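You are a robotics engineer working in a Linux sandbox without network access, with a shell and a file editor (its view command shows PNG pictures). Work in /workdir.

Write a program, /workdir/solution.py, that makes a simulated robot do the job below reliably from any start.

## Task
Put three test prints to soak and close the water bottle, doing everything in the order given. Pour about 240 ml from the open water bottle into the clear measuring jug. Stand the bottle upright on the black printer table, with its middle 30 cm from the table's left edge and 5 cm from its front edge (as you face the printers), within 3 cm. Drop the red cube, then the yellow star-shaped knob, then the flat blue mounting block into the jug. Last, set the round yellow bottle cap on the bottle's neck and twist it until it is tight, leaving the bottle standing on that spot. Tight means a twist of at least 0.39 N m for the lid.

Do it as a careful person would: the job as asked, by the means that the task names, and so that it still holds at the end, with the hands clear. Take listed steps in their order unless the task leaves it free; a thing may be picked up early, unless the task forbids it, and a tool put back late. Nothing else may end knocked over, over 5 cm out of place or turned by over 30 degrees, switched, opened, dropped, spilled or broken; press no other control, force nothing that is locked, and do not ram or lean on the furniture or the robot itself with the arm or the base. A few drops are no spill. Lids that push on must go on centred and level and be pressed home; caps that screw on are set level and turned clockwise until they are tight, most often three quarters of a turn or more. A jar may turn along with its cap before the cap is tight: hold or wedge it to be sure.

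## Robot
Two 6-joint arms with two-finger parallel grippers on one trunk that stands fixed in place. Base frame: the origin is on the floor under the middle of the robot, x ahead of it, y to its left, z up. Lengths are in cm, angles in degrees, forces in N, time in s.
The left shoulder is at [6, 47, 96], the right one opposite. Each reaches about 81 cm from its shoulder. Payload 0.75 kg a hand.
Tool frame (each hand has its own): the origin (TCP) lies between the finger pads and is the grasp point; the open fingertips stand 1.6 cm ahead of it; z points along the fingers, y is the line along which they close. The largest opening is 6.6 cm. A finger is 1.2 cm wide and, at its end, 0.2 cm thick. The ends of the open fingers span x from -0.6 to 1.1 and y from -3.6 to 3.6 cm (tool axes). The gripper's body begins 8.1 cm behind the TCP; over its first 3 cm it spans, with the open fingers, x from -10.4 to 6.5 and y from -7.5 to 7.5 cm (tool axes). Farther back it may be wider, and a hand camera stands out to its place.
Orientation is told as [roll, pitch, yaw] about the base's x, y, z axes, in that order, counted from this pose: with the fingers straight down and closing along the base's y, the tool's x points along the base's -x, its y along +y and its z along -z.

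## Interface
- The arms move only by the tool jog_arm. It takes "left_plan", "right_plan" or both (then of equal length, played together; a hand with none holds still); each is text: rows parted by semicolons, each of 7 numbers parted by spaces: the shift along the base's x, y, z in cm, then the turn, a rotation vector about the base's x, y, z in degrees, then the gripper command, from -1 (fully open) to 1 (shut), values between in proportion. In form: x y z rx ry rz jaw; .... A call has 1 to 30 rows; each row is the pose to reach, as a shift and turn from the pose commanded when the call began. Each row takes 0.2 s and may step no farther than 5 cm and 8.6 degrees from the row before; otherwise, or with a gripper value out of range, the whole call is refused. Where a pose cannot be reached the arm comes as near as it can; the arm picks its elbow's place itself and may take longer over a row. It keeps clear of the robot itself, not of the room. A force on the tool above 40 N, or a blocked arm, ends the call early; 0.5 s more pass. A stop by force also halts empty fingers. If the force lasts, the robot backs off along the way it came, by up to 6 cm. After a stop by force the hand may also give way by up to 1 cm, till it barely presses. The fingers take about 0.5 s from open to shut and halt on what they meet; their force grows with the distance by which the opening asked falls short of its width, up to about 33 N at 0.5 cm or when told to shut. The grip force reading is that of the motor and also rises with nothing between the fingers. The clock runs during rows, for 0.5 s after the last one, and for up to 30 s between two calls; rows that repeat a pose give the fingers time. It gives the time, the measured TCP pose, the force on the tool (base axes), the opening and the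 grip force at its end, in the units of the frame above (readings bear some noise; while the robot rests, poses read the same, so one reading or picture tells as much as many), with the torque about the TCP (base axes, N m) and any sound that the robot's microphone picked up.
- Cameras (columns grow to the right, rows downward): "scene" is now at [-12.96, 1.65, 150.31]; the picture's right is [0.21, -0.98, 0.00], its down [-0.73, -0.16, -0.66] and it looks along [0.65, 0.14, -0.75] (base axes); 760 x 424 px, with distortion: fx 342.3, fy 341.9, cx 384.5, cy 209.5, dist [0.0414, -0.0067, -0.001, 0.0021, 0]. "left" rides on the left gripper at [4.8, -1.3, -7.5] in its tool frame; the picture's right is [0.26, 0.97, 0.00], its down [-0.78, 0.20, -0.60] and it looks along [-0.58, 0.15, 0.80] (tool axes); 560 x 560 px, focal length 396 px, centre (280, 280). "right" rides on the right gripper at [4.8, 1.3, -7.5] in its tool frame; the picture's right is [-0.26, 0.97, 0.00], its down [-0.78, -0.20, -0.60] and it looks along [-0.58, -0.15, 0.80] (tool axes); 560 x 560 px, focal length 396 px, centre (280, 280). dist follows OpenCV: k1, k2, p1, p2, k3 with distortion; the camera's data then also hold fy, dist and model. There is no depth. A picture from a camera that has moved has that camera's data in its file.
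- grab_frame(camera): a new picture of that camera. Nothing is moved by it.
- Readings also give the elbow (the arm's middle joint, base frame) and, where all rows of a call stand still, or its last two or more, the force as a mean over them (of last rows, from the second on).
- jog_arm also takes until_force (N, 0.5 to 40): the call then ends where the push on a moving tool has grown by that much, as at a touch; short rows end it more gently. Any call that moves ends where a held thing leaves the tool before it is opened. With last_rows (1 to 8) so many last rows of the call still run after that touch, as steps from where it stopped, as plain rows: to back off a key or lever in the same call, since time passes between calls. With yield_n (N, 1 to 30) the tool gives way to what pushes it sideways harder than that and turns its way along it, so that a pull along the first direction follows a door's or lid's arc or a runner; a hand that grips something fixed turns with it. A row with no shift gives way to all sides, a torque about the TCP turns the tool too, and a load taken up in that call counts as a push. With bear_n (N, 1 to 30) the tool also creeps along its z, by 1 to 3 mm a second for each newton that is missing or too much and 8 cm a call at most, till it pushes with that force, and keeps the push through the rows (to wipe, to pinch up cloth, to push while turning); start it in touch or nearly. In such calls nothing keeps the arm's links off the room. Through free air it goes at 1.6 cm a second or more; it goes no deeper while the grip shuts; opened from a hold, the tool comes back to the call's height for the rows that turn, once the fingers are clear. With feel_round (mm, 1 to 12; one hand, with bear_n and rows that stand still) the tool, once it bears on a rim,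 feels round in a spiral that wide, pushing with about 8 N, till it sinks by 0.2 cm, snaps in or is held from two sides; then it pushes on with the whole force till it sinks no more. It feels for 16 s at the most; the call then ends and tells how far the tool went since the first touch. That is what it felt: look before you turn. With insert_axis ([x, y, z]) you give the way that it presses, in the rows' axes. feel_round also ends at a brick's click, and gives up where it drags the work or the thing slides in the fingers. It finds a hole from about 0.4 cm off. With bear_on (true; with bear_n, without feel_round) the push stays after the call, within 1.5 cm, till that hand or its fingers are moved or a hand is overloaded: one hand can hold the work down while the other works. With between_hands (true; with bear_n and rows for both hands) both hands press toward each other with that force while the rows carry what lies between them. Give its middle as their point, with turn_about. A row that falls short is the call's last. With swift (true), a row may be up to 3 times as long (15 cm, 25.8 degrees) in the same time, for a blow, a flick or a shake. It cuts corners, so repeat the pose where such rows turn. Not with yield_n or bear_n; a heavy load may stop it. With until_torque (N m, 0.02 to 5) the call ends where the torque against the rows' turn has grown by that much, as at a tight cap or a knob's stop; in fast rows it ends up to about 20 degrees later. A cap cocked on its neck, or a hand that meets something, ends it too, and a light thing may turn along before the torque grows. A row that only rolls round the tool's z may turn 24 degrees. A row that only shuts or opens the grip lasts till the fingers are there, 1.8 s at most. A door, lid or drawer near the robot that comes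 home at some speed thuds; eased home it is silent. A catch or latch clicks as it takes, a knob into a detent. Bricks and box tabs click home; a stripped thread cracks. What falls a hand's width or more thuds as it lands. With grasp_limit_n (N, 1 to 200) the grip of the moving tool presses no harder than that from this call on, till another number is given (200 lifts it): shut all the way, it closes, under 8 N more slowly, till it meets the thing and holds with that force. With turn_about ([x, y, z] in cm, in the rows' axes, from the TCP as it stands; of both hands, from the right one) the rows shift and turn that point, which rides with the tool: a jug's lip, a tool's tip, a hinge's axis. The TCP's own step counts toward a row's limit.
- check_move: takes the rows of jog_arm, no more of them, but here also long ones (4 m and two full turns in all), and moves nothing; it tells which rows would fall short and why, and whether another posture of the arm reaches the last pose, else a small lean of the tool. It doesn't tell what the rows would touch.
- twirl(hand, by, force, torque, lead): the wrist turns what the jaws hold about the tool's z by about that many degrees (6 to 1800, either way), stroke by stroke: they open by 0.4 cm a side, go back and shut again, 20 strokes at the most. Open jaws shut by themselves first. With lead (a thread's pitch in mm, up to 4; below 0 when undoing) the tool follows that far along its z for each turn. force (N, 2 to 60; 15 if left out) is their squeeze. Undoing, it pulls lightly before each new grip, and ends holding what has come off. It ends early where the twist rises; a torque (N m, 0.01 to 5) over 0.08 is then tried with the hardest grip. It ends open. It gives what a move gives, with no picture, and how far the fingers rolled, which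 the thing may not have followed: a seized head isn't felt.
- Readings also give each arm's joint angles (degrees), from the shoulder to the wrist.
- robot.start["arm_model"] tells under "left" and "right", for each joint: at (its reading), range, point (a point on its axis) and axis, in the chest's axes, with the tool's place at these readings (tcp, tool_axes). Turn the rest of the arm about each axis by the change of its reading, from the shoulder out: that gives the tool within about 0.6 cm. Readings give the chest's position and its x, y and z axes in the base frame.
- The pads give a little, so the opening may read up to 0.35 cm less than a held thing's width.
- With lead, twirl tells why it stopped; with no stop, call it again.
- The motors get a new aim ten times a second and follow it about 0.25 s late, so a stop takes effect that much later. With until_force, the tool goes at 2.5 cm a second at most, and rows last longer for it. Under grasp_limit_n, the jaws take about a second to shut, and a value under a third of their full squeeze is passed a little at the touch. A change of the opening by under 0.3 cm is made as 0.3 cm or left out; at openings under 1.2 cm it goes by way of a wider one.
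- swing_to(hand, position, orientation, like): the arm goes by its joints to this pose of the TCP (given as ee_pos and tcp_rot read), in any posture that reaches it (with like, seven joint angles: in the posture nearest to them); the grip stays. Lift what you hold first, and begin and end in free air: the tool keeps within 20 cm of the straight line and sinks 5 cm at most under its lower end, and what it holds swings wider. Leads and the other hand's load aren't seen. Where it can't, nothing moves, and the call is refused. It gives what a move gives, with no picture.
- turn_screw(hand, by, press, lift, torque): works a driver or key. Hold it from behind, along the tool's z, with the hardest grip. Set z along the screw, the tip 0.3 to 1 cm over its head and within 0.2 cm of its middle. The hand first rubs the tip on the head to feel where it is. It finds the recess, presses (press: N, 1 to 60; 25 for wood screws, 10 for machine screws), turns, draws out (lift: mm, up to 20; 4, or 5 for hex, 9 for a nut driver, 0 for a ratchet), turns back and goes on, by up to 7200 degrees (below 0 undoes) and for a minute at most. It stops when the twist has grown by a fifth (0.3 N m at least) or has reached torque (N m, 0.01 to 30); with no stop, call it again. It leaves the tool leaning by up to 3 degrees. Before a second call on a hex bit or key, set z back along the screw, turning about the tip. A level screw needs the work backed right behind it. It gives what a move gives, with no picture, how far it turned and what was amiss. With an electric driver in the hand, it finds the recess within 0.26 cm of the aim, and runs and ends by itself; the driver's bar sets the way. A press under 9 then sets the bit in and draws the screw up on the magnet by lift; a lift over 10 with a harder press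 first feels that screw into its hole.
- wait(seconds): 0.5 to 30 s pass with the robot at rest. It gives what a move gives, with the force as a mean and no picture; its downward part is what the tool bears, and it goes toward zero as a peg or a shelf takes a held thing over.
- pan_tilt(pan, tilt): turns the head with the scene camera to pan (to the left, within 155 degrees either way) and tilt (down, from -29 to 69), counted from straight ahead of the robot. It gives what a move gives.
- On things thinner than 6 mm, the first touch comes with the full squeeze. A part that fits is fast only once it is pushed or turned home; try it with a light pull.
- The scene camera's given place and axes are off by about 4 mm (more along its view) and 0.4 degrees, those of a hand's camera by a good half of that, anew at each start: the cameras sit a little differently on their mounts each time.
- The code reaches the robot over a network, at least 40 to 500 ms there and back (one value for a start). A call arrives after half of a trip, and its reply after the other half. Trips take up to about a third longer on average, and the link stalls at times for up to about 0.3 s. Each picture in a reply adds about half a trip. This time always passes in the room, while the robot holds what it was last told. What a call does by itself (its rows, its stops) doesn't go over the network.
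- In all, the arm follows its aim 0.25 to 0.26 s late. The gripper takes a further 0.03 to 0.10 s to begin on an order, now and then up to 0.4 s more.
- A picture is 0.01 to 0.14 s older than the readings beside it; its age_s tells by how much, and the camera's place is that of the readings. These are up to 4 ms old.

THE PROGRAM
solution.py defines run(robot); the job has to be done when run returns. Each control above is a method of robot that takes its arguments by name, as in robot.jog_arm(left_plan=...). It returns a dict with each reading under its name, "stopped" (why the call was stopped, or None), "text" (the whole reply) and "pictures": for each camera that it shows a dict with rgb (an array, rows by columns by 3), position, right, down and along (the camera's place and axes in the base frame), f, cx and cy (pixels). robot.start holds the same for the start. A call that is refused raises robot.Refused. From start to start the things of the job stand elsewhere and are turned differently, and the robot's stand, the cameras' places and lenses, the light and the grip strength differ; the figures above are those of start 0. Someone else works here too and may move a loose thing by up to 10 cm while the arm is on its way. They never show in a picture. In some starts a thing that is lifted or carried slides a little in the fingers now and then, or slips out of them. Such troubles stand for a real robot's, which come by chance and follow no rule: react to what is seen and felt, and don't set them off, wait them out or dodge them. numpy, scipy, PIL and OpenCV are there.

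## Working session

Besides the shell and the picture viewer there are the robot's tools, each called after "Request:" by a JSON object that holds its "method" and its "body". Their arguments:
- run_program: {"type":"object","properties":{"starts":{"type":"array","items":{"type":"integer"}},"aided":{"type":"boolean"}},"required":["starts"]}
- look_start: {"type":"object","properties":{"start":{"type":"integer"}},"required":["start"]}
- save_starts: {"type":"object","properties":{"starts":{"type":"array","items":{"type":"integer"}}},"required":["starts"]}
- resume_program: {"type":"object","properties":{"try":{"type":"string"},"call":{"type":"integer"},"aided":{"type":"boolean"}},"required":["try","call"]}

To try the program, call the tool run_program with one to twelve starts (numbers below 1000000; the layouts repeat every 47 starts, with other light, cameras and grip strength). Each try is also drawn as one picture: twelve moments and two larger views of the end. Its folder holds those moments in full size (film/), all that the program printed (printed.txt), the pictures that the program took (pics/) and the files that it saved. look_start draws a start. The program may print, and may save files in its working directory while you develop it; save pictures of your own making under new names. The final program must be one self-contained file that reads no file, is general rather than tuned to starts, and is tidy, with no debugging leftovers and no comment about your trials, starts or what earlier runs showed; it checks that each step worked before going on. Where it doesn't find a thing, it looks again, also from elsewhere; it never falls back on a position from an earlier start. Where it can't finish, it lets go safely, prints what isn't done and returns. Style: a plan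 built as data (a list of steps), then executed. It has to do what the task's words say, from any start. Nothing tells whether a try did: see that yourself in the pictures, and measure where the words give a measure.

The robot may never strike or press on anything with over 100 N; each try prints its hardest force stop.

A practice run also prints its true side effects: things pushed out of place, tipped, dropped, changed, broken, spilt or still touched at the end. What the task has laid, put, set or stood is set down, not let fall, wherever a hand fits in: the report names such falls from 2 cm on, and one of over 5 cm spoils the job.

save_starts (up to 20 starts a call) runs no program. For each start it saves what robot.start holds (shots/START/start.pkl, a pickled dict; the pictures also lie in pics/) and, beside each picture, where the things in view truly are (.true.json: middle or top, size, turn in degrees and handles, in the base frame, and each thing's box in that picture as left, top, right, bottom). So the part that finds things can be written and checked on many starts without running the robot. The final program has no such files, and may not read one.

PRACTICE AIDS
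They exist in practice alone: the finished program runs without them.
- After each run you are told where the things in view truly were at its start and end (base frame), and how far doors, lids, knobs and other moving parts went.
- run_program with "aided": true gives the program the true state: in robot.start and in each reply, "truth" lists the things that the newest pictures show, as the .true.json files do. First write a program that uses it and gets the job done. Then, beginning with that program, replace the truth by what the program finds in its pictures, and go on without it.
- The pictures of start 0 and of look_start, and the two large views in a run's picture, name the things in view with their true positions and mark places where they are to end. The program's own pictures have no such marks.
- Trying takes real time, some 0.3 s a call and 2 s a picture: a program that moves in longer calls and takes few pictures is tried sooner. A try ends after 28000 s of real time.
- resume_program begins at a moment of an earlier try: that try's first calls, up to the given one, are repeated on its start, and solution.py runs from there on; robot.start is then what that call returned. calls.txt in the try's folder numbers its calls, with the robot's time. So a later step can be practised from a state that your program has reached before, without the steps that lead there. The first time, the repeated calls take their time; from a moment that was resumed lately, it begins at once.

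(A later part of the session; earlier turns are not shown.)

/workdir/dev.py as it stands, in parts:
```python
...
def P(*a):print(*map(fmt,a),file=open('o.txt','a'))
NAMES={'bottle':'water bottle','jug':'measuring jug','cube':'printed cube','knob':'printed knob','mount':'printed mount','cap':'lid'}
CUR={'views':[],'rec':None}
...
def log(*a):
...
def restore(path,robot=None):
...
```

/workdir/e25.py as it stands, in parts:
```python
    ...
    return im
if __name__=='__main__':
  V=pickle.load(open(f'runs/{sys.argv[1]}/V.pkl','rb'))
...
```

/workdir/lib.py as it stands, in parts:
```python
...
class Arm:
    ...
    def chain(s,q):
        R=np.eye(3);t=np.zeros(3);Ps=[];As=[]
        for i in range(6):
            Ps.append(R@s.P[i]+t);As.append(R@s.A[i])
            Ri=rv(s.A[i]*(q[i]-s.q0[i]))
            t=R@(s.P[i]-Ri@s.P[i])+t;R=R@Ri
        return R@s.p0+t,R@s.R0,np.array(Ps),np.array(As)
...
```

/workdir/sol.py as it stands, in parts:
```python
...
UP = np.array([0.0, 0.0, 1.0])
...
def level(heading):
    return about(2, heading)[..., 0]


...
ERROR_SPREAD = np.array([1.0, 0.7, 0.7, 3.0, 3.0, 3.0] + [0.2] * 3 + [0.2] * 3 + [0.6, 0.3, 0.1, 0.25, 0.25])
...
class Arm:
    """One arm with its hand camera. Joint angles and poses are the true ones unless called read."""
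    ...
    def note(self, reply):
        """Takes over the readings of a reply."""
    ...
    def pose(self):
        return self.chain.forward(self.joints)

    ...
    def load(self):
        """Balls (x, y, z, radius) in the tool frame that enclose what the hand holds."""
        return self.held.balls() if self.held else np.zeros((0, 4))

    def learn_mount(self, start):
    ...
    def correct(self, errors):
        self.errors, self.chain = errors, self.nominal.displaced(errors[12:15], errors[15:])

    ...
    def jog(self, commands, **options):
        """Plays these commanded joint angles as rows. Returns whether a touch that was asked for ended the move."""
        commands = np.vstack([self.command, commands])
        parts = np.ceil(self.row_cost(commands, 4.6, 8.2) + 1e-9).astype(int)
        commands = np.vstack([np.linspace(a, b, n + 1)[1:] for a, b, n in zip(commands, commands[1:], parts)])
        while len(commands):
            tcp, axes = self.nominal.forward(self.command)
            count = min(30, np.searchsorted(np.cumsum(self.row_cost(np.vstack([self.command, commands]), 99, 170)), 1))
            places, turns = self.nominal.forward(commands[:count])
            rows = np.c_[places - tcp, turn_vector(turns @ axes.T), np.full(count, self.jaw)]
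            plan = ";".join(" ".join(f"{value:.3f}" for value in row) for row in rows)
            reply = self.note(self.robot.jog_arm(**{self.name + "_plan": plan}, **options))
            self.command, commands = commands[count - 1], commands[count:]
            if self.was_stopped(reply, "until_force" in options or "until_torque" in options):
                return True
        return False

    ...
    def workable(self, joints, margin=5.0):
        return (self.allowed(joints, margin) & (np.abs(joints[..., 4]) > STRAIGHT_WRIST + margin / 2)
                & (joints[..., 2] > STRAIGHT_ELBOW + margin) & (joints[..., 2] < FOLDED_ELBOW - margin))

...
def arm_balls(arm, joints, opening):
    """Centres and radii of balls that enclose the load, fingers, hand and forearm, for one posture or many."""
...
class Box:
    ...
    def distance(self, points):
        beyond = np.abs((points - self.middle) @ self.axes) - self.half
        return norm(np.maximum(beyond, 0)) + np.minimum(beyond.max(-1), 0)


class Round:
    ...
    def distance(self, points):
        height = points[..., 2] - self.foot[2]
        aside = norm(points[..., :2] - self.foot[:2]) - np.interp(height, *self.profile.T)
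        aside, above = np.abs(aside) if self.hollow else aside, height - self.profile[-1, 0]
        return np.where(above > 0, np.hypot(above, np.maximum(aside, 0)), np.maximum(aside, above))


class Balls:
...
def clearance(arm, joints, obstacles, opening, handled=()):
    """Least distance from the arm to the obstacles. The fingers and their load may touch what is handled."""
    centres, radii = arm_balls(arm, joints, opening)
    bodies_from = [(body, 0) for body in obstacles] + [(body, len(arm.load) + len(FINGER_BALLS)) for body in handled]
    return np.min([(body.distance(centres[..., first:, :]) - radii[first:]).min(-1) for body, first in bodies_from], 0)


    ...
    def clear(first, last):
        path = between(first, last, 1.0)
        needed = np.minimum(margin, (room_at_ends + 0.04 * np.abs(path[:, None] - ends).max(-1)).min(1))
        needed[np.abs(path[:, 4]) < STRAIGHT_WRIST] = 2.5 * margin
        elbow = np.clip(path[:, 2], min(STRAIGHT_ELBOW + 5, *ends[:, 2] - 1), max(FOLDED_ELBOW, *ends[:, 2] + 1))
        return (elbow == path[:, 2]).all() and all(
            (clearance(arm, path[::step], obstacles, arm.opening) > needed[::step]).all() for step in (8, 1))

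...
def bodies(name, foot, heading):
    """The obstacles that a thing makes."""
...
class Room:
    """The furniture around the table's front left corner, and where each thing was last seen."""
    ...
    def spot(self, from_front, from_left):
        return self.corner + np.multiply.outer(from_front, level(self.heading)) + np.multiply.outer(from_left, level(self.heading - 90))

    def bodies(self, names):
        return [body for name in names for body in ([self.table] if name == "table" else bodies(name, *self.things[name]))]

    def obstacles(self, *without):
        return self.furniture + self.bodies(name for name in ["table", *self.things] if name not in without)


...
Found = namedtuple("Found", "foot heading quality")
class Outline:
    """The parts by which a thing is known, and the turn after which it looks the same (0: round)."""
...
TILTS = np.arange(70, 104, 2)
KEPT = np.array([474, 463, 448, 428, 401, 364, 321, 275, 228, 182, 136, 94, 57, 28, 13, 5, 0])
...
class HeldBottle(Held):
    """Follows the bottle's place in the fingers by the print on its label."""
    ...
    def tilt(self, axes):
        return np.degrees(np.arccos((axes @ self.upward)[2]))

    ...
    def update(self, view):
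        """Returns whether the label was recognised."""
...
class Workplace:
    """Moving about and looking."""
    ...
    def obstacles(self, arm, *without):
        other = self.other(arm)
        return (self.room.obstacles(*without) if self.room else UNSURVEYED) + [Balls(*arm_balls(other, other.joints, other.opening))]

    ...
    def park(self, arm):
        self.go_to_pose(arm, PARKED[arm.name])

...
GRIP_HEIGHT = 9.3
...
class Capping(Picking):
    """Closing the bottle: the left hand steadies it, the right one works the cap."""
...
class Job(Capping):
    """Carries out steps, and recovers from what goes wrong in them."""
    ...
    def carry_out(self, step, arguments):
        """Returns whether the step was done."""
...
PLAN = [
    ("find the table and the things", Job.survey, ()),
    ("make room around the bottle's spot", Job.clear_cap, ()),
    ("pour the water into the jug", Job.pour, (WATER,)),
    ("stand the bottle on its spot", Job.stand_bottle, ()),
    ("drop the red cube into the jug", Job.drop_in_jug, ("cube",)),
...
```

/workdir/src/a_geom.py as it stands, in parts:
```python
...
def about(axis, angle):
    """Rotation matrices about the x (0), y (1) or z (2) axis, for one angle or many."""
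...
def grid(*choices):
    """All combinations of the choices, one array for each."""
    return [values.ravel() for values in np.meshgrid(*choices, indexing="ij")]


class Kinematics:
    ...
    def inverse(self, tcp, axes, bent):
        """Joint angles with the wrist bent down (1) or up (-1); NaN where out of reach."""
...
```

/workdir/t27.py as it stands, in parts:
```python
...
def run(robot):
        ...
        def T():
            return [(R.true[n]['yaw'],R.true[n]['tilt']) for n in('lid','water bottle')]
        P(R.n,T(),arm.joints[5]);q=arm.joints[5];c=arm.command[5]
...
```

View /workdir/runs/038_start41/film.png

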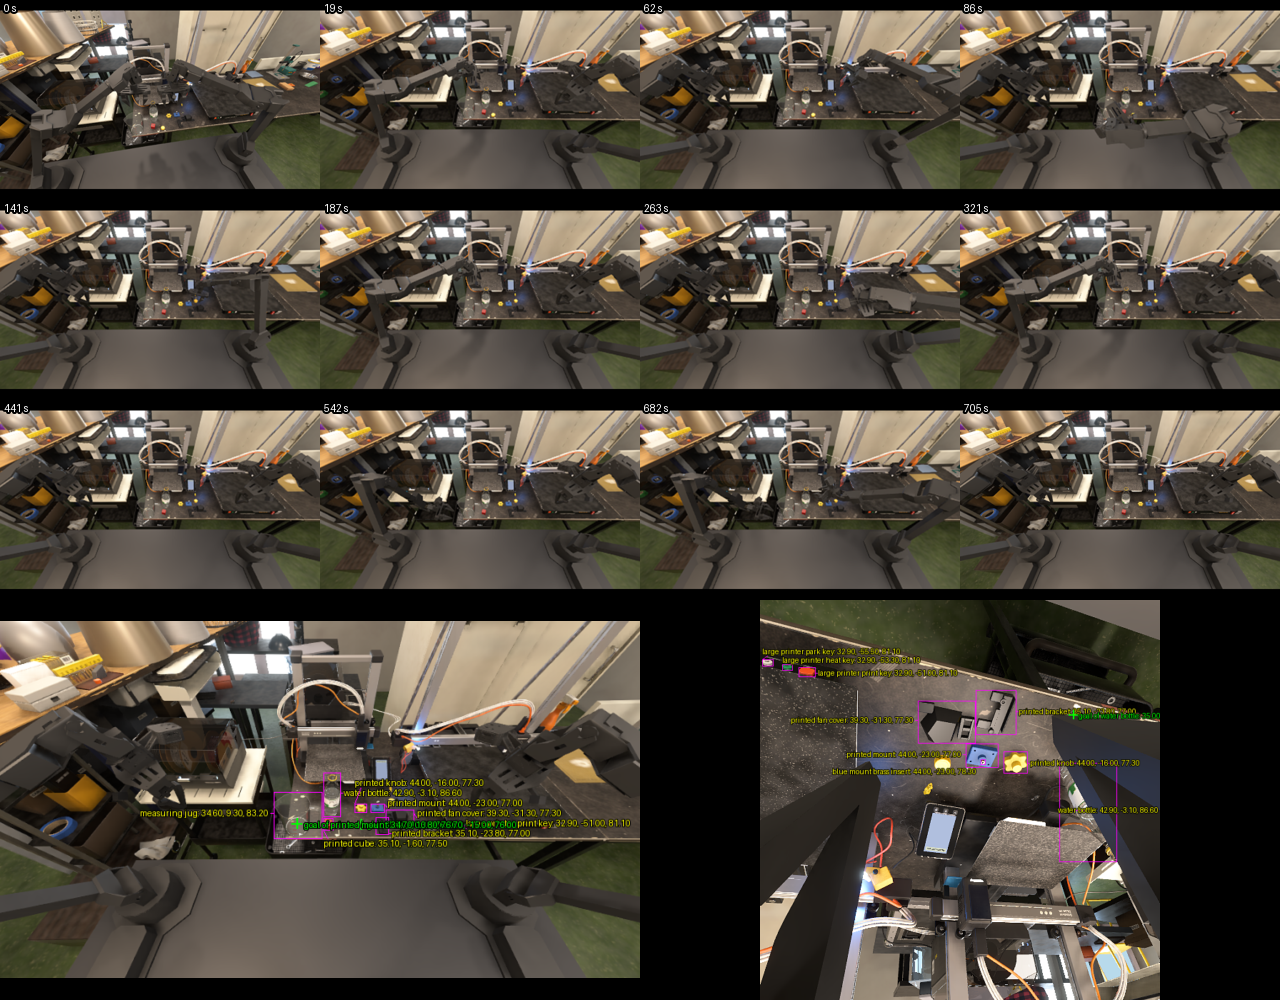

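```bash
cd /workdir; cat e21.py; cat lay.py; cat e30.py; python3 - <<'P'
import pickle,numpy as np
L=pickle.load(open('runs/038_start41/log.pkl','rb'))
for i in range(77,88):
    n,k,r=L[i]
    print(i,n,{a:(b if not isinstance(b,str) else str(len(b.split(';')))+' rows') for a,b in k.items()},r.get('time_s'),r.get('right_joint angles'),r.get('right_ee_pos'),r.get('stopped'))
    if n=='jog_arm' and 'right_plan' in k:print('     ',r['text'][:300].replace('\n',' | '))
P
```

```text
from dev import *
import sys
L=pickle.load(open(f'runs/{sys.argv[1]}/log.pkl','rb'))
h=sys.argv[2]
for i,(n,k,r) in enumerate(L):
    if len(sys.argv)>3 and i<int(sys.argv[3]):continue
    if h+'_ee_pos' in r and (n=='wait' or h in str(k)):print(i,n,{a:(b if 'plan' not in a else b.count(';')+1) for a,b in k.items() if a not in('position','orientation','hand')},r['time_s'],r[h+'_ee_pos'],r[h+'_joint angles'],r[h+'_width'],r[h+'_contact_force'],r.get('stopped') or '')
from dev import *
import json
def layout(s,cls=None):
    T={}
    for c in['scene','left','right']:
        for t in json.load(open(f'/workdir/shots/{s}/pics/000_{c}.true.json'))['things']:T.setdefault(t['name'],t)
    J=restore('015_start2/state55.pkl');J.__class__=cls or sol.Picking
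    J.room=Room(np.array(T['printer table']['top'])-[10,-17,0],0.)
    for n,m in NAMES.items():
        c=np.array(T[m]['centre'],float);c[2]=76
        if n=='jug':c-=1.45*level(T[m]['yaw'])
        J.room.things[n]=c,T[m]['yaw']
    return J
from dev import *
import sys,json
# corner and things of all layouts
for s in range(47):
    T={}
    for c in['scene','left','right']:
        for t in json.load(open(f'/workdir/shots/{s}/pics/000_{c}.true.json'))['things']:T.setdefault(t['name'],t)
    c=np.array(T['printer table']['top'])-[10,-17,0]
    print(s,c[:2].astype(int),*[f"{n[0]}{np.round([T[m]['centre'][0]-c[0],c[1]-T[m]['centre'][1]]).astype(int)}" if m in T else n[0]+'?' for n,m in NAMES.items()])
77 jog_arm {'right_plan': '16 rows'} 147.6 [39.8, -39.2, 0.0, 109.6, -5.5, 100.1, 13.9] [20.4, -37.49, 113.44] None
      time_s: 147.6 | left_ee_pos: [19.77, 36.67, 112.26] | left_tcp_rot: [-0.5, -10.5, -28.0] | left_contact_force: [1.5, -0.3, 0.5] | left_wrist_torque: [0.01, -0.03, -0.03] | left_width: 6.6 | left_finger_force: 0.0 | left_joint angles: [38.6, -40.4, 0.0, 112.5, -1.5, 97.6, 10.2] | left_elbow: [-5.7, 56.29, 122.7] | rig
78 jog_arm {'left_plan': '23 rows'} 152.9 [39.8, -39.3, 0.0, 109.8, -5.5, 100.3, 13.8] [20.32, -37.56, 113.36] None
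79 wait {'seconds': 1.0} 154.5 [39.8, -39.3, 0.0, 109.9, -5.5, 100.3, 13.8] [20.3, -37.57, 113.34] None
80 jog_arm {'right_plan': '4 rows'} 156.2 [40.4, -39.3, 0.0, 109.9, -5.9, 100.4, 14.2] [20.26, -37.51, 113.33] None
      time_s: 156.2 | left_ee_pos: [31.94, 23.82, 82.68] | left_tcp_rot: [-13.9, -60.4, -71.7] | left_contact_force: [-5.5, 0.8, 7.1] | left_mean force: [-5.89, 2.11, 7.35] | left_wrist_torque: [0.39, -0.03, 0.04] | left_width: 6.6 | left_finger_force: 0.0 | left_joint angles: [12.7, 23.7, 0.0, 140.2, 95.8, 58.4, -153.9]
81 jog_arm {'right_plan': '22 rows'} 158.3 [31.2, -49.3, 0.0, 90.7, 2.7, 88.5, 12.2] [19.47, -37.74, 129.77] None
      time_s: 158.3 | left_ee_pos: [31.97, 23.8, 82.69] | left_tcp_rot: [-13.9, -60.5, -71.8] | left_contact_force: [-4.8, 2.2, 7.4] | left_wrist_torque: [0.33, -0.01, 0.03] | left_width: 6.6 | left_finger_force: 0.0 | left_joint angles: [12.7, 23.7, 0.0, 140.1, 95.8, 58.4, -153.9] | left_elbow: [23.1, 43.11, 121.11] | rig
82 wait {'seconds': 0.5} 159.4 [30.0, -49.3, 0.0, 90.5, 3.6, 88.5, 11.8] [19.42, -37.76, 129.94] None
83 jog_arm {'right_plan': '4 rows'} 160.8 [29.9, -49.3, 0.0, 90.4, 3.8, 88.5, 11.8] [19.41, -37.76, 129.99] None
      time_s: 160.8 | left_ee_pos: [31.99, 23.78, 82.69] | left_tcp_rot: [-13.9, -60.5, -71.8] | left_contact_force: [-3.2, 2.0, 6.4] | left_mean force: [-3.71, 1.46, 6.38] | left_wrist_torque: [0.28, 0.0, -0.02] | left_width: 6.6 | left_finger_force: 0.1 | left_joint angles: [12.7, 23.7, 0.0, 140.1, 95.8, 58.4, -153.9] | 
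84 jog_arm {'right_plan': '11 rows'} 163.6 [35.1, -37.9, 0.0, 67.5, -0.7, 99.2, 16.1] [19.76, -37.65, 136.93] None
      time_s: 163.6 | left_ee_pos: [31.97, 23.75, 82.7] | left_tcp_rot: [-13.9, -60.5, -71.8] | left_contact_force: [-2.2, 1.2, 5.5] | left_wrist_torque: [0.25, 0.03, -0.01] | left_width: 6.6 | left_finger_force: 0.0 | left_joint angles: [12.7, 23.8, 0.0, 140.0, 95.8, 58.5, -153.9] | left_elbow: [23.1, 43.11, 121.11] | rig
85 jog_arm {'right_plan': '9 rows'} 166.1 [44.2, -39.6, 0.0, 111.1, -8.0, 99.5, 15.3] [20.1, -37.11, 112.91] None
      time_s: 166.1 | left_ee_pos: [31.98, 23.74, 82.7] | left_tcp_rot: [-13.9, -60.5, -71.8] | left_contact_force: [-2.3, 1.5, 4.7] | left_wrist_torque: [0.24, 0.01, 0.02] | left_width: 6.6 | left_finger_force: 0.0 | left_joint angles: [12.8, 23.8, 0.0, 140.0, 95.8, 58.5, -153.9] | left_elbow: [23.1, 43.1, 121.0] | right_
86 wait {'seconds': 0.5} 167.2 [44.2, -39.6, 0.0, 111.2, -8.0, 99.5, 15.3] [20.08, -37.11, 112.84] None
87 jog_arm {'left_plan': '4 rows'} 168.7 [44.3, -39.6, 0.0, 111.3, -8.0, 99.5, 15.3] [20.07, -37.13, 112.81] None
```

```bash
cd /workdir; python3 - <<'P'
import pickle,numpy as np
L=pickle.load(open('runs/038_start41/log.pkl','rb'))
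n,k,r=L[81]
print(k['right_plan'].replace(';','\n'))
print(r['text'][700:])
print(L[0][2]['arm_model']['right']['range'])
P
grep -l "fell short" runs/*/o.txt; grep -h -i "short" runs/*/calls.txt | head
```

```text
0.390 0.357 1.199 2.443 -2.684 -0.442 -1.000
0.623 0.599 2.871 5.581 -6.148 -0.671 -1.000
0.799 0.814 5.511 10.354 -11.283 -1.007 -1.000
0.754 0.834 8.281 15.207 -16.344 -1.330 -1.000
0.476 0.642 11.151 20.138 -21.329 -1.638 -1.000
-0.046 0.225 14.086 25.144 -26.239 -1.926 -1.000
-0.816 -0.429 17.048 30.223 -31.074 -2.192 -1.000
-1.839 -1.329 20.000 35.375 -35.832 -2.432 -1.000
-3.113 -2.483 22.900 40.596 -40.515 -2.643 -1.000
-4.636 -3.891 25.709 45.885 -45.122 -2.821 -1.000
-3.488 -2.648 26.972 47.534 -46.703 -2.204 -1.000
-0.625 0.452 26.340 46.484 -46.833 -0.139 -1.000
1.885 3.535 25.732 46.549 -46.858 1.796 -1.000
4.395 6.489 24.793 46.323 -47.183 3.540 -1.000
6.780 9.419 23.513 46.155 -47.464 5.290 -1.000
9.019 12.299 21.897 46.045 -47.704 7.039 -1.000
11.090 15.100 19.951 45.992 -47.906 8.779 -1.000
12.972 17.793 17.687 45.995 -48.072 10.502 -1.000
14.645 20.347 15.118 46.054 -48.206 12.200 -1.000
16.089 22.731 12.263 46.164 -48.314 13.866 -1.000
16.914 24.209 10.213 46.264 -48.373 14.954 -1.000
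17.284 24.911 9.147 46.322 -48.400 15.491 -1.000
posture; short by 0.4 cm and 1.0 degrees)
right joints allow a turn about the tool's z of: [180.0, -200.0]
chest position: [-0.01, 0.01, 96.01]
chest axes: [[1.0, 0.0, 0.0], [0.0, 1.0, 0.0], [0.0, 0.0, 1.0]]
head pan, tilt: [0.0, 50.1]
[[-175.0, 175.0], [-104.0, 70.0], [0.0, 0.0], [2.0, 178.0], [-175.0, 175.0], [-105.0, 126.0], [-175.0, 175.0]]
runs/038_start41/o.txt
```

```bash
cd /workdir; python3 - <<'P'
import pickle,numpy as np
L=pickle.load(open('runs/038_start41/log.pkl','rb'))
n,k,r=L[81]
print(r['text'][400:]); print({a:b for a,b in r.items() if a not in('text','truth') and 'left' not in a})
import glob,re,collections
C=collections.Counter()
for f in sorted(glob.glob('runs/*/log.pkl')):
    try:L=pickle.load(open(f,'rb'))
    except Exception as e:continue
    for i,e in enumerate(L):
        try:t=e[2]['text']
        except: continue
        for l in t.split('\n'):
            if 'short' in l:print(f,i,l[:200],e[2].get('right_joint angles' if 'right' in l else 'left_joint angles'))
P
```

```text
, -8.5]
right_wrist_torque: [-0.26, 0.3, -0.11]
right_width: 6.6
right_finger_force: 0.2
right_joint angles: [31.2, -49.3, 0.0, 90.7, 2.7, 88.5, 12.2]
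right_elbow: [-10.11, -56.81, 120.1]
right hand out of reach, approached as far as the arm can: row 7 (row 7: the arm can't take that pose from this posture; short by 0.4 cm and 1.0 degrees)
right joints allow a turn about the tool's z of: [180.0, -200.0]
chest position: [-0.01, 0.01, 96.01]
chest axes: [[1.0, 0.0, 0.0], [0.0, 1.0, 0.0], [0.0, 0.0, 1.0]]
head pan, tilt: [0.0, 50.1]
{'stopped': None, 'time_s': 158.3, 'right_ee_pos': [19.47, -37.74, 129.77], 'right_tcp_rot': [16.8, -48.0, 12.6], 'right_contact_force': [0.2, 0.5, -8.5], 'right_wrist_torque': [-0.26, 0.3, -0.11], 'right_width': 6.6, 'right_finger_force': 0.2, 'right_joint angles': [31.2, -49.3, 0.0, 90.7, 2.7, 88.5, 12.2], 'right_elbow': [-10.11, -56.81, 120.1], 'right hand out of reach, approached as far as the arm can': "row 7 (row 7: the arm can't take that pose from this posture; short by 0.4 cm and 1.0 degrees)", "right joints allow a turn about the tool's z of": [180.0, -200.0], 'chest position': [-0.01, 0.01, 96.01], 'chest axes': [[1.0, 0.0, 0.0], [0.0, 1.0, 0.0], [0.0, 0.0, 1.0]], 'head pan, tilt': [0.0, 50.1]}
runs/005_start0/log.pkl 24 right hand would fall short: row 2 (row 2: the arm is stretched; short by 21.4 cm and 0.0 degrees; no clear posture reaches the last pose from here) None
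runs/006_start0/log.pkl 25 right hand out of reach, approached as far as the arm can: row 6 (row 6: joint 6 at its end (1 is at the shoulder); short by 0.2 cm and 4.0 degrees) [60.5, -7.4, 0.0, 121.4, -53.9, 12.1, 171.3]
runs/006_start0/log.pkl 27 right hand out of reach, approached as far as the arm can: row 1 (row 1: joint 6 at its end (1 is at the shoulder); short by 0.2 cm and 6.0 degrees) [60.4, -7.4, 0.0, 121.3, -52.7, 12.2, 171.2]
runs/006_start0/log.pkl 37 right hand out of reach, approached as far as the arm can: row 8 (row 8: joint 5 at its end (1 is at the shoulder); short by 0.2 cm and 7.0 degrees) [46.3, 35.4, 0.0, 39.0, 2.9, 125.4, 61.9]
runs/006_start0/log.pkl 64 left hand out of reach, approached as far as the arm can: row 1 (row 1: joint 6 at its end (1 is at the shoulder); short by 0.2 cm and 7.0 degrees) [50.2, -20.2, 0.0, 132.9, -5.7, 8.5, 175.5]
runs/006_start1/log.pkl 25 right hand out of reach, approached as far as the arm can: row 6 (row 6: joint 6 at its end (1 is at the shoulder); short by 0.2 cm and 4.0 degrees) [60.3, -7.4, 0.0, 121.3, -52.7, 11.8, 172.4]
runs/006_start1/log.pkl 27 right hand out of reach, approached as far as the arm can: row 1 (row 1: joint 6 at its end (1 is at the shoulder); short by 0.1 cm and 6.0 degrees) [60.3, -7.4, 0.0, 121.1, -53.0, 12.1, 172.6]
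runs/006_start1/log.pkl 37 right hand out of reach, approached as far as the arm can: row 7 (row 7: joint 5 at its end (1 is at the shoulder); short by 0.2 cm and 3.0 degrees) [45.8, 35.6, 0.0, 38.5, 4.4, 125.6, 65.3]
runs/006_start1/log.pkl 64 left hand out of reach, approached as far as the arm can: row 1 (row 1: joint 6 at its end (1 is at the shoulder); short by 0.2 cm and 5.0 degrees) [50.6, -20.2, 0.0, 133.1, -15.7, 7.5, 163.9]
runs/038_start41/log.pkl 81 right hand out of reach, approached as far as the arm can: row 7 (row 7: the arm can't take that pose from this posture; short by 0.4 cm and 1.0 degrees) [31.2, -49.3, 0.0, 90.7, 2.7, 88.5, 12.2]
```

```bash
cd /workdir; cat ed.py; cat > mock.py <<'P'
"""Kinematic dry run of the plan with perfect perception."""
import sol,pickle,json,sys,time,traceback,copy
from sol import *
np.set_printoptions(precision=1,suppress=True,linewidth=220)
NAMES={'bottle':'water bottle','jug':'measuring jug','cube':'printed cube','knob':'printed knob','mount':'printed mount','cap':'lid'}
class Robot:
    class Refused(Exception):pass
    def __init__(s,start):s.start=start
    def pan_tilt(s,**k):pass
W={}
def jog(self,commands,**o):
    commands=np.array(commands)
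    if not np.isfinite(commands).all():raise RuntimeError('nan command')
    W['calls']+=1+len(commands)//30;self.time+=.2*len(commands)+.7
    W['paths'].append((self.name,commands+self.errors[:6]))
    self.command=commands[-1].copy();self.read=commands[-1].copy()
    if 'until_torque' in o:
        W['tw']=W.get('tw',0)+1
        return W['tw']%2==0
    return False
def swing(self,j):self.command=j-self.errors[:6];self.read=self.command.copy();W['swings']+=1
def grip(self,opening,force=None):
    W['calls']+=1
    if opening==0:
        tcp=self.pose[0];J=W['job']
        self.opening=6.2 if abs(tcp[2]-76-GRIP_HEIGHT)<2 else 3.0
    else:self.opening=opening
Arm.jog=jog;Arm.swing=swing;Arm.grip=grip
Arm.rest=lambda s,seconds=.5:None
Arm.compensated=lambda s,path,share=1.:np.array(path)-s.errors[:6]
Arm.look=Arm.look_at_fingers=lambda s:None
Workplace.look=lambda s,c:None
Workplace.check_places=lambda s,*a,**k:None
Workplace.find_things=lambda s,v:None
HeldBottle.update=lambda s,v:True
Outline.fit=lambda s,views,foot,steps=None:Found(foot,0.,1.)
sol.floats=lambda *a:True
def water(e,v,f):
    a=W['job'].right
    W['w']=max(W.get('w',0),W['fill']-np.interp(a.held.tilt(a.pose[1]),TILTS,KEPT));return W['w']
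sol.water_in_jug=water
Workplace.look=lambda s,c:1
Capping.measure_cap=lambda s,*a,**k:None
Capping.tighten_cap=lambda s:True
def truth(s):
    T={}
    for c in['scene','left','right']:
        for t in json.load(open(f'/workdir/shots/{s}/pics/000_{c}.true.json'))['things']:T.setdefault(t['name'],t)
    room=Room(np.array(T['printer table']['top'])-[10,-17,0],0.)
    for n,m in NAMES.items():
        c=np.array(T[m]['centre'],float);c[2]=76
        if n=='jug':c-=1.45*level(T[m]['yaw'])
        room.things[n]=c,T[m]['yaw']
    return room
def dry(s,seed=0,edit=None,verbose=False,upto=99):
    rng=np.random.default_rng(s*100+seed)
    start=pickle.load(open(f'/workdir/shots/{s%47}/start.pkl','rb'))
    J=Job(Robot(start));W.clear();W.update(job=J,calls=0,swings=0,paths=[],fill=rng.uniform(340,460));out=[]
    sol.print=lambda *a:out.append('!'+' '.join(map(str,a)))
    def log(*a):
        if a[0] in('pick','bottle','pour','stood','drop','down') or verbose and a[0] not in('view',):
            out.append(' '.join(f'{x:.1f}' if isinstance(x,(float,np.floating)) else ' '.join(str(x).split()) for x in a[:{'pick':4,'bottle':4,'pour':4,'stood':4,'drop':6,'down':3}.get(a[0],9)]))
    sol.log=log
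    for a in J.arms.values():
        a.learn_mount(start);a.correct(rng.normal(size=len(ERROR_SPREAD))*ERROR_SPREAD*.7);J.park(a)
    J.room=truth(s%47)
    if edit:edit(J,rng)
    t=time.process_time();ok=True
    for words,step,args in PLAN[1:upto]:
        if not J.carry_out(step,args):out.append('FAILED '+words);ok=False;break
    return ok,out,time.process_time()-t,J
if __name__=='__main__':
    from multiprocessing import Pool
    Job.TRIES=1
    S=eval(sys.argv[1]);v=len(sys.argv)>2
    def f(s):
        try:ok,out,t,J=dry(s,verbose=v and sys.argv[2]=='vv')
        except Exception:return f'{s} CRASH '+traceback.format_exc()[-600:]
        return f"{s} {J.room.corner[:2]} {'ok' if ok else 'FAIL'} cpu {t:.0f} calls {W['calls']} sw {W['swings']} "+' | '.join(out if v else [o for o in out if o[0] in '!F'])
    with Pool(2) as p:
        for r in p.imap(f,S):print(r,flush=True)
P
export OMP_NUM_THREADS=1 OPENBLAS_NUM_THREADS=1; time python3 mock.py 'range(47)'
```

```text
def sub(f,a,b):
    f='/workdir/src/'+f;s=open(f).read();assert s.count(a)==1,(f,a,s.count(a));open(f,'w').write(s.replace(a,b))
def cut(f,a,z,b):
    """replace from a up to (not including) z; z None = end"""
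    f='/workdir/src/'+f;s=open(f).read();assert s.count(a)==1,(f,a,s.count(a));i=s.index(a);j=s.index(z,i+1) if z else len(s);open(f,'w').write(s[:i]+b+s[j:])
0 [30. 20.] ok cpu 7 calls 131 sw 2 
1 [30. 20.] ok cpu 4 calls 129 sw 2 
2 [30. 20.] ok cpu 3 calls 127 sw 2 
3 [30. 15.] ok cpu 3 calls 126 sw 2 
4 [25. 25.] ok cpu 4 calls 129 sw 4 
5 [30. 20.] ok cpu 3 calls 129 sw 2 
6 [30. 15.] ok cpu 2 calls 128 sw 2 
7 [30. 15.] ok cpu 2 calls 128 sw 2 
8 [30. 20.] ok cpu 5 calls 128 sw 2 
9 [25. 25.] ok cpu 7 calls 130 sw 4 
10 [25. 15.] ok cpu 4 calls 128 sw 4 
11 [25. 25.] FAIL cpu 0 calls 9 sw 0 !trouble: the right hand has no room | FAILED make room around the bottle's spot
12 [30. 25.] ok cpu 3 calls 129 sw 4 
13 [35. 20.] ok cpu 5 calls 127 sw 2 
14 [30. 20.] ok cpu 3 calls 129 sw 2 
15 [30. 20.] ok cpu 3 calls 129 sw 2 
16 [30. 20.] ok cpu 4 calls 129 sw 2 
17 [35. 25.] ok cpu 3 calls 127 sw 2 
18 [30. 25.] ok cpu 4 calls 126 sw 2 
19 [30. 20.] ok cpu 3 calls 128 sw 2 
20 [35. 25.] ok cpu 3 calls 130 sw 2 
21 [30. 25.] ok cpu 3 calls 131 sw 4 
22 [30. 25.] ok cpu 3 calls 131 sw 4 
23 [30. 20.] ok cpu 3 calls 127 sw 2 
24 [30. 15.] ok cpu 6 calls 127 sw 2 
25 [25. 25.] ok cpu 3 calls 130 sw 4 
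26 [35. 20.] ok cpu 2 calls 130 sw 2 
27 [25. 25.] ok cpu 4 calls 129 sw 4 
28 [25. 20.] ok cpu 3 calls 131 sw 4 
29 [30. 20.] ok cpu 3 calls 128 sw 2 
30 [25. 20.] ok cpu 5 calls 128 sw 4 
31 [25. 15.] ok cpu 4 calls 130 sw 4 
32 [25. 15.] ok cpu 5 calls 128 sw 4 
33 [30. 20.] ok cpu 5 calls 130 sw 2 
34 [30. 20.] ok cpu 5 calls 130 sw 3 
35 [30. 20.] ok cpu 2 calls 128 sw 2 
36 [25. 25.] ok cpu 7 calls 132 sw 4 
37 [30. 20.] ok cpu 6 calls 129 sw 2 
38 [30. 25.] ok cpu 4 calls 128 sw 4 
39 [30. 20.] ok cpu 4 calls 127 sw 2 
40 [35. 25.] ok cpu 3 calls 126 sw 2 
41 [30. 15.] ok cpu 4 calls 128 sw 2 
42 [25. 25.] FAIL cpu 0 calls 9 sw 0 !trouble: the right hand has no room | FAILED make room around the bottle's spot
43 [30. 25.] ok cpu 4 calls 131 sw 4 
44 [30. 20.] ok cpu 6 calls 128 sw 2 
45 [30. 15.] ok cpu 6 calls 131 sw 2 
46 [30. 15.] ok cpu 2 calls 128 sw 2 /workdir/sol.py:983: RuntimeWarning: invalid value encountered in arccos
  return np.degrees(np.arccos((axes @ self.upward)[2]))
/workdir/sol.py:983: RuntimeWarning: invalid value encountered in arccos
  return np.degrees(np.arccos((axes @ self.upward)[2]))

real	1m30.182s
user	2m56.268s
sys	0m1.514s
```

```bash
cd /workdir; export OMP_NUM_THREADS=1 OPENBLAS_NUM_THREADS=1; python3 e21.py 038_start17 right 84 | cut -c1-200 | head -12; python3 mock.py '[11,42,17,33,0,9,37]' v; python3 - <<'P'
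from dev import *
J=restore('038_start17/state78.pkl')
a=J.right
L=pickle.load(open('runs/038_start17/log.pkl','rb'))
a.note(L[95][2]);tcp,axes=a.pose
for h in range(0,20,3):print(h,a.chain.inverse(tcp+h*UP,axes,-1))
P
```

```text
84 jog_arm {'right_plan': 5} 177.2 [44.27, 3.13, 93.03] [58.6, 33.7, 0.0, 96.2, 41.2, -29.8, -30.5] 6.59 [-6.9, -13.6, 5.1] 
85 wait {'seconds': 0.5} 178.4 [44.3, 3.18, 93.03] [58.6, 33.8, 0.0, 96.0, 41.4, -30.0, -30.6] 6.59 [-7.2, -14.0, 5.0] 
90 jog_arm {'right_plan': 6} 182.3 [49.86, 8.26, 92.38] [56.0, 46.2, 0.0, 73.3, 51.5, -20.7, -43.6] 6.59 [-13.6, -16.4, 4.8] 
91 wait {'seconds': 0.5} 183.5 [49.9, 8.29, 92.39] [56.0, 46.2, 0.0, 73.1, 51.6, -20.6, -43.7] 6.59 [-13.4, -15.8, 4.4] 
92 jog_arm {'right_plan': 10} 186.3 [50.08, 8.12, 85.02] [55.6, 54.8, 0.0, 72.3, 37.6, -25.8, -29.0] 6.59 [-12.7, -15.4, 8.8] 
93 jog_arm {'right_plan': 4, 'grasp_limit_n': 25} 188.1 [50.31, 8.1, 85.07] [55.6, 55.0, 0.0, 71.8, 38.0, -26.1, -29.3] 5.35 [-11.4, -13.6, 7.4] 
95 wait {'seconds': 0.5} 189.7 [50.33, 8.12, 85.07] [55.6, 55.1, 0.0, 71.8, 37.9, -26.1, -29.3] 5.35 [-9.9, -12.1, 7.0] 
96 wait {'seconds': 0.5} 191.0 [50.34, 8.13, 85.07] [55.6, 55.1, 0.0, 71.7, 37.9, -26.1, -29.3] 5.35 [-8.3, -11.0, 6.4] 
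97 wait {'seconds': 0.5} 192.2 [50.34, 8.13, 85.07] [55.6, 55.1, 0.0, 71.7, 37.9, -26.1, -29.3] 5.35 [-8.7, -11.2, 6.5] 
98 wait {'seconds': 0.5} 193.5 [50.35, 8.14, 85.07] [55.6, 55.2, 0.0, 71.6, 37.9, -26.1, -29.3] 5.35 [-8.4, -9.2, 6.7] 
11 [25. 25.] FAIL cpu 0 calls 9 sw 0 pick cap right [ 7.5 90. 47. 0. 5. ] | !trouble: the right hand has no room | FAILED make room around the bottle's spot
42 [25. 25.] FAIL cpu 0 calls 9 sw 0 pick cap right [ 7.4 90. 47. 0. 5. ] | !trouble: the right hand has no room | FAILED make room around the bottle's spot
17 [35. 25.] ok cpu 3 calls 127 sw 2 pick cap right [ 1.2 60. 83. 0. 5. ] | down 19.0 45 | bottle 40 8 1.7 | pour 15 19.3 0.8 | stood 20 2.8 [ 0. -0. -0.5] | pick cube left [ 3.8 241. 117. 4. 4.9] | drop 270 100 11.5 0.0 1.3 | pick knob right [ 2.8 90. 53. 0. 3.7] | drop 75 30 14.5 0.0 1.1 | pick mount right [ 3.1 90. 90. 4. 6. ] | drop 75 30 16.0 0.0 1.7 | bottle -35 8 3.5 | pick cap right [ 0.9 10. 90. 0. 5. ]
33 [30. 20.] ok cpu 5 calls 130 sw 2 pick cap right [ 1.7 36. 70. 0. 5. ] | down 17.5 45 | bottle 40 8 2.3 | pour 25 20.1 1.2 | stood 35 1.4 [-0. 0. -0.5] | pick cube left [ 28.9 172. 83. 12. 5.5] | drop 195 90 10.0 0.0 1.4 | pick knob right [ 2.9 90. 53. 0. 3.7] | drop 90 50 13.0 0.0 1.3 | pick mount right [ 3. 90. 90. 4. 6.] | drop 225 120 13.0 0.0 1.2 | bottle -30 14 2.1 | pick cap right [ 0.7 20. 90. 0. 5. ]
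0 [30. 20.] ok cpu 6 calls 131 sw 2 pick cap right [ 2.4 30. 56. 0. 5. ] | down 20.5 45 | bottle 20 8 2.7 | pour 10 20.1 1.6 | stood 35 1.4 [ 0. 0. -0.5] | pick cube right [20.8 90. 80. 4. 4.9] | drop 90 60 13.0 0.0 1.5 | pick knob right [ 3.3 92. 50. 0. 3.7] | drop 105 50 13.0 0.0 1.3 | pick mount right [ 3. 90. 90. 4. 6.] | drop 210 120 13.0 0.0 1.2 | bottle -45 8 2.2 | pick cap right [ 3.2 0. 90. 0. 5. ]
9 [25. 25.] ok cpu 7 calls 130 sw 4 pick cap right [ 1.4 75. 76. 0. 5. ] | down 19.0 45 | bottle 35 8 2.3 | pour 10 20.1 1.6 | stood 60 1.4 [ 0. -0. -0.5] | pick cube right [18.3 48. 54. 0. 5. ] | drop 45 50 13.0 0.0 1.3 | pick knob right [ 7.9 -92. 127. 0. 3.7] | drop 270 130 13.0 0.0 1.2 | pick mount right [ 2.9 90. 90. 4. 6. ] | drop 90 50 14.5 0.0 1.4 | bottle -55 14 1.7 | pick cap right [ 0.7 10. 90. 0. 5. ]
37 [30. 20.] ok cpu 6 calls 129 sw 2 pick cap right [ 1.4 51. 76. 0. 5. ] | down 19.0 45 | bottle 20 8 2.4 | pour 10 20.1 1.3 | stood 35 1.4 [-0. -0. -0.5] | pick cube left [25.5 97. 77. -4. 5.1] | drop 90 90 10.0 0.0 1.3 | pick knob right [ 2.9 90. 53. 0. 3.7] | drop 90 50 13.0 0.0 1.3 | pick mount right [ 3. 90. 90. 4. 6.] | drop 90 60 13.0 0.0 1.1 | bottle -45 8 2.5 | pick cap right [ 0.7 10. 90. 0. 5. ]
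0 [ 56.35  55.07  71.36  36.26 -27.17 -29.11]
3 [ 56.35  51.33  72.28  39.8  -24.96 -33.04]
6 [ 56.35  47.9   72.56  44.6  -22.62 -38.29]
9 [ 56.35  44.79  72.2   51.18 -20.28 -45.35]
12 [ 56.35  42.01  71.19  60.15 -18.14 -54.86]
15 [ 56.35  39.62  69.51  72.15 -16.48 -67.42]
18 [ 56.35  37.63  67.12  87.12 -15.68 -82.99]/workdir/sol.py:983: RuntimeWarning: invalid value encountered in arccos
  return np.degrees(np.arccos((axes @ self.upward)[2]))
```

```bash
cd /workdir; export OMP_NUM_THREADS=1 OPENBLAS_NUM_THREADS=1; python3 e30.py | sed -n '1p;10p;12p;34p;38p;42,45p'; python3 - <<'P'
import mock
from mock import *
Job.TRIES=1
ok,out,t,J=dry(11);print(out)
arm=J.right;print(arm.joints)
held=arm.held
front, left, turned = grid(np.arange(2.5, 21, 1.5), np.arange(BOTTLE_SPOT[1] + 15, 54, 2), np.arange(-90, 91, 30))
feet, axes = J.room.spot(front, left), about(2, turned) @ held.axes
pl=feet-axes@held.foot
for bent in(1,-1):
  q=arm.chain.inverse(pl,axes,bent);w=arm.workable(q,7)
  room=clearance(arm,q[w],J.obstacles(arm,'table'),4.8,J.room.bodies(['table']))
  print(bent,w.sum(),np.sort(room)[::-1][:5])
  for i in np.argsort(-room)[:5]:print(front[w][i],left[w][i],turned[w][i],q[w][i])
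P
```

```text
0 [30 20] b[10 22] j[7 8] c[ 6 18] k[14 30] m[14 38] c[ 3 24]
9 [25 25] b[12 20] j[7 7] c[ 2 17] k[15 30] m[14 38] c[ 3 24]
11 [25 25] b[10 22] j[8 5] c[ 6 18] k[13 30] m[14 38] c[ 3 24]
33 [30 20] b[14 22] j[6 9] c[14 14] k[14 31] m[14 38] c[ 3 24]
37 [30 20] b[14 23] j[6 7] c[ 6 16] k[14 31] m[14 38] c[ 3 24]
41 [30 15] b[13 18] j[5 6] c[ 5 17] k[14 31] m[14 38] c[ 3 24]
42 [25 25] b[10 22] j[7 7] c[ 3 18] k[12 30] m[14 38] c[ 3 24]
43 [30 25] b[10 22] j[6 6] c[ 3 19] k[13 30] m[14 37] c[ 3 24]
44 [30 20] b[14 18] j[5 8] c[ 5 18] k[15 31] m[14 38] c[ 3 24]
['pick cap right [ 7.5 90. 47. 0. 5. ]', '!trouble: the right hand has no room', "FAILED make room around the bottle's spot"]
[  55.4   26.7  112.8   82.8   23.  -108.9]
1 353 [0.2 0.1 0.1 0.1 0.1]
20.5 45 -30 [  23.9   30.7  120.3  107.7   24.9 -137.4]
19.0 45 -90 [ 49.1  31.1 119.3 -93.   31.1 133.7]
19.0 49 -90 [  44.5   28.4  125.9 -104.3   29.5  142. ]
19.0 47 -90 [ 46.9  29.7 122.7 -98.5  30.2 137.8]
20.5 49 -90 [  42.7   29.4  123.5 -103.7   28.4  139.5]
-1 384 [0.2 0.1 0.1 0.1 0.1]
20.5 45 -30 [ 23.9  30.7 120.3 -72.3 -24.9  42.6]
19.0 47 -90 [ 46.9  29.7 122.7  81.5 -30.2 -42.2]
19.0 45 -90 [ 49.1  31.1 119.3  87.  -31.1 -46.3]
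19.0 49 -90 [ 44.5  28.4 125.9  75.7 -29.5 -38. ]
20.5 49 -90 [ 42.7  29.4 123.5  76.3 -28.4 -40.5]
```

```bash
cd /workdir; export OMP_NUM_THREADS=1 OPENBLAS_NUM_THREADS=1; python3 - <<'P'
import mock
from mock import *
Job.TRIES=1
ok,out,t,J=dry(11);print(out)
arm=J.right
for q in([23.9,30.7,120.3,107.7,24.9,-137.4],[49.1,31.1,119.3,-93.,31.1,133.7],[46.9,29.7,122.7,-98.5,30.2,137.8]):
  c,r=arm_balls(arm,np.array(q),4.8)
  print([(i,round((b.distance(c)-r).min(),1),int((b.distance(c)-r).argmin())) for i,b in enumerate(J.obstacles(arm)) if (b.distance(c)-r).min()<2])
print(len(FINGER_BALLS),list(J.room.things))
P
```

```text
['pick cap right [ 7.5 90. 47. 0. 5. ]', '!trouble: the right hand has no room', "FAILED make room around the bottle's spot"]
[(4, np.float64(0.6), 7), (6, np.float64(0.2), 28), (11, np.float64(0.7), 21), (12, np.float64(-0.5), 0)]
[(10, np.float64(1.7), 34), (11, np.float64(0.1), 34), (12, np.float64(-0.5), 0), (19, np.float64(1.1), 19), (20, np.float64(1.2), 21)]
[(11, np.float64(0.1), 33), (12, np.float64(-0.5), 0)]
22 ['bottle', 'jug', 'cube', 'knob', 'mount']
```

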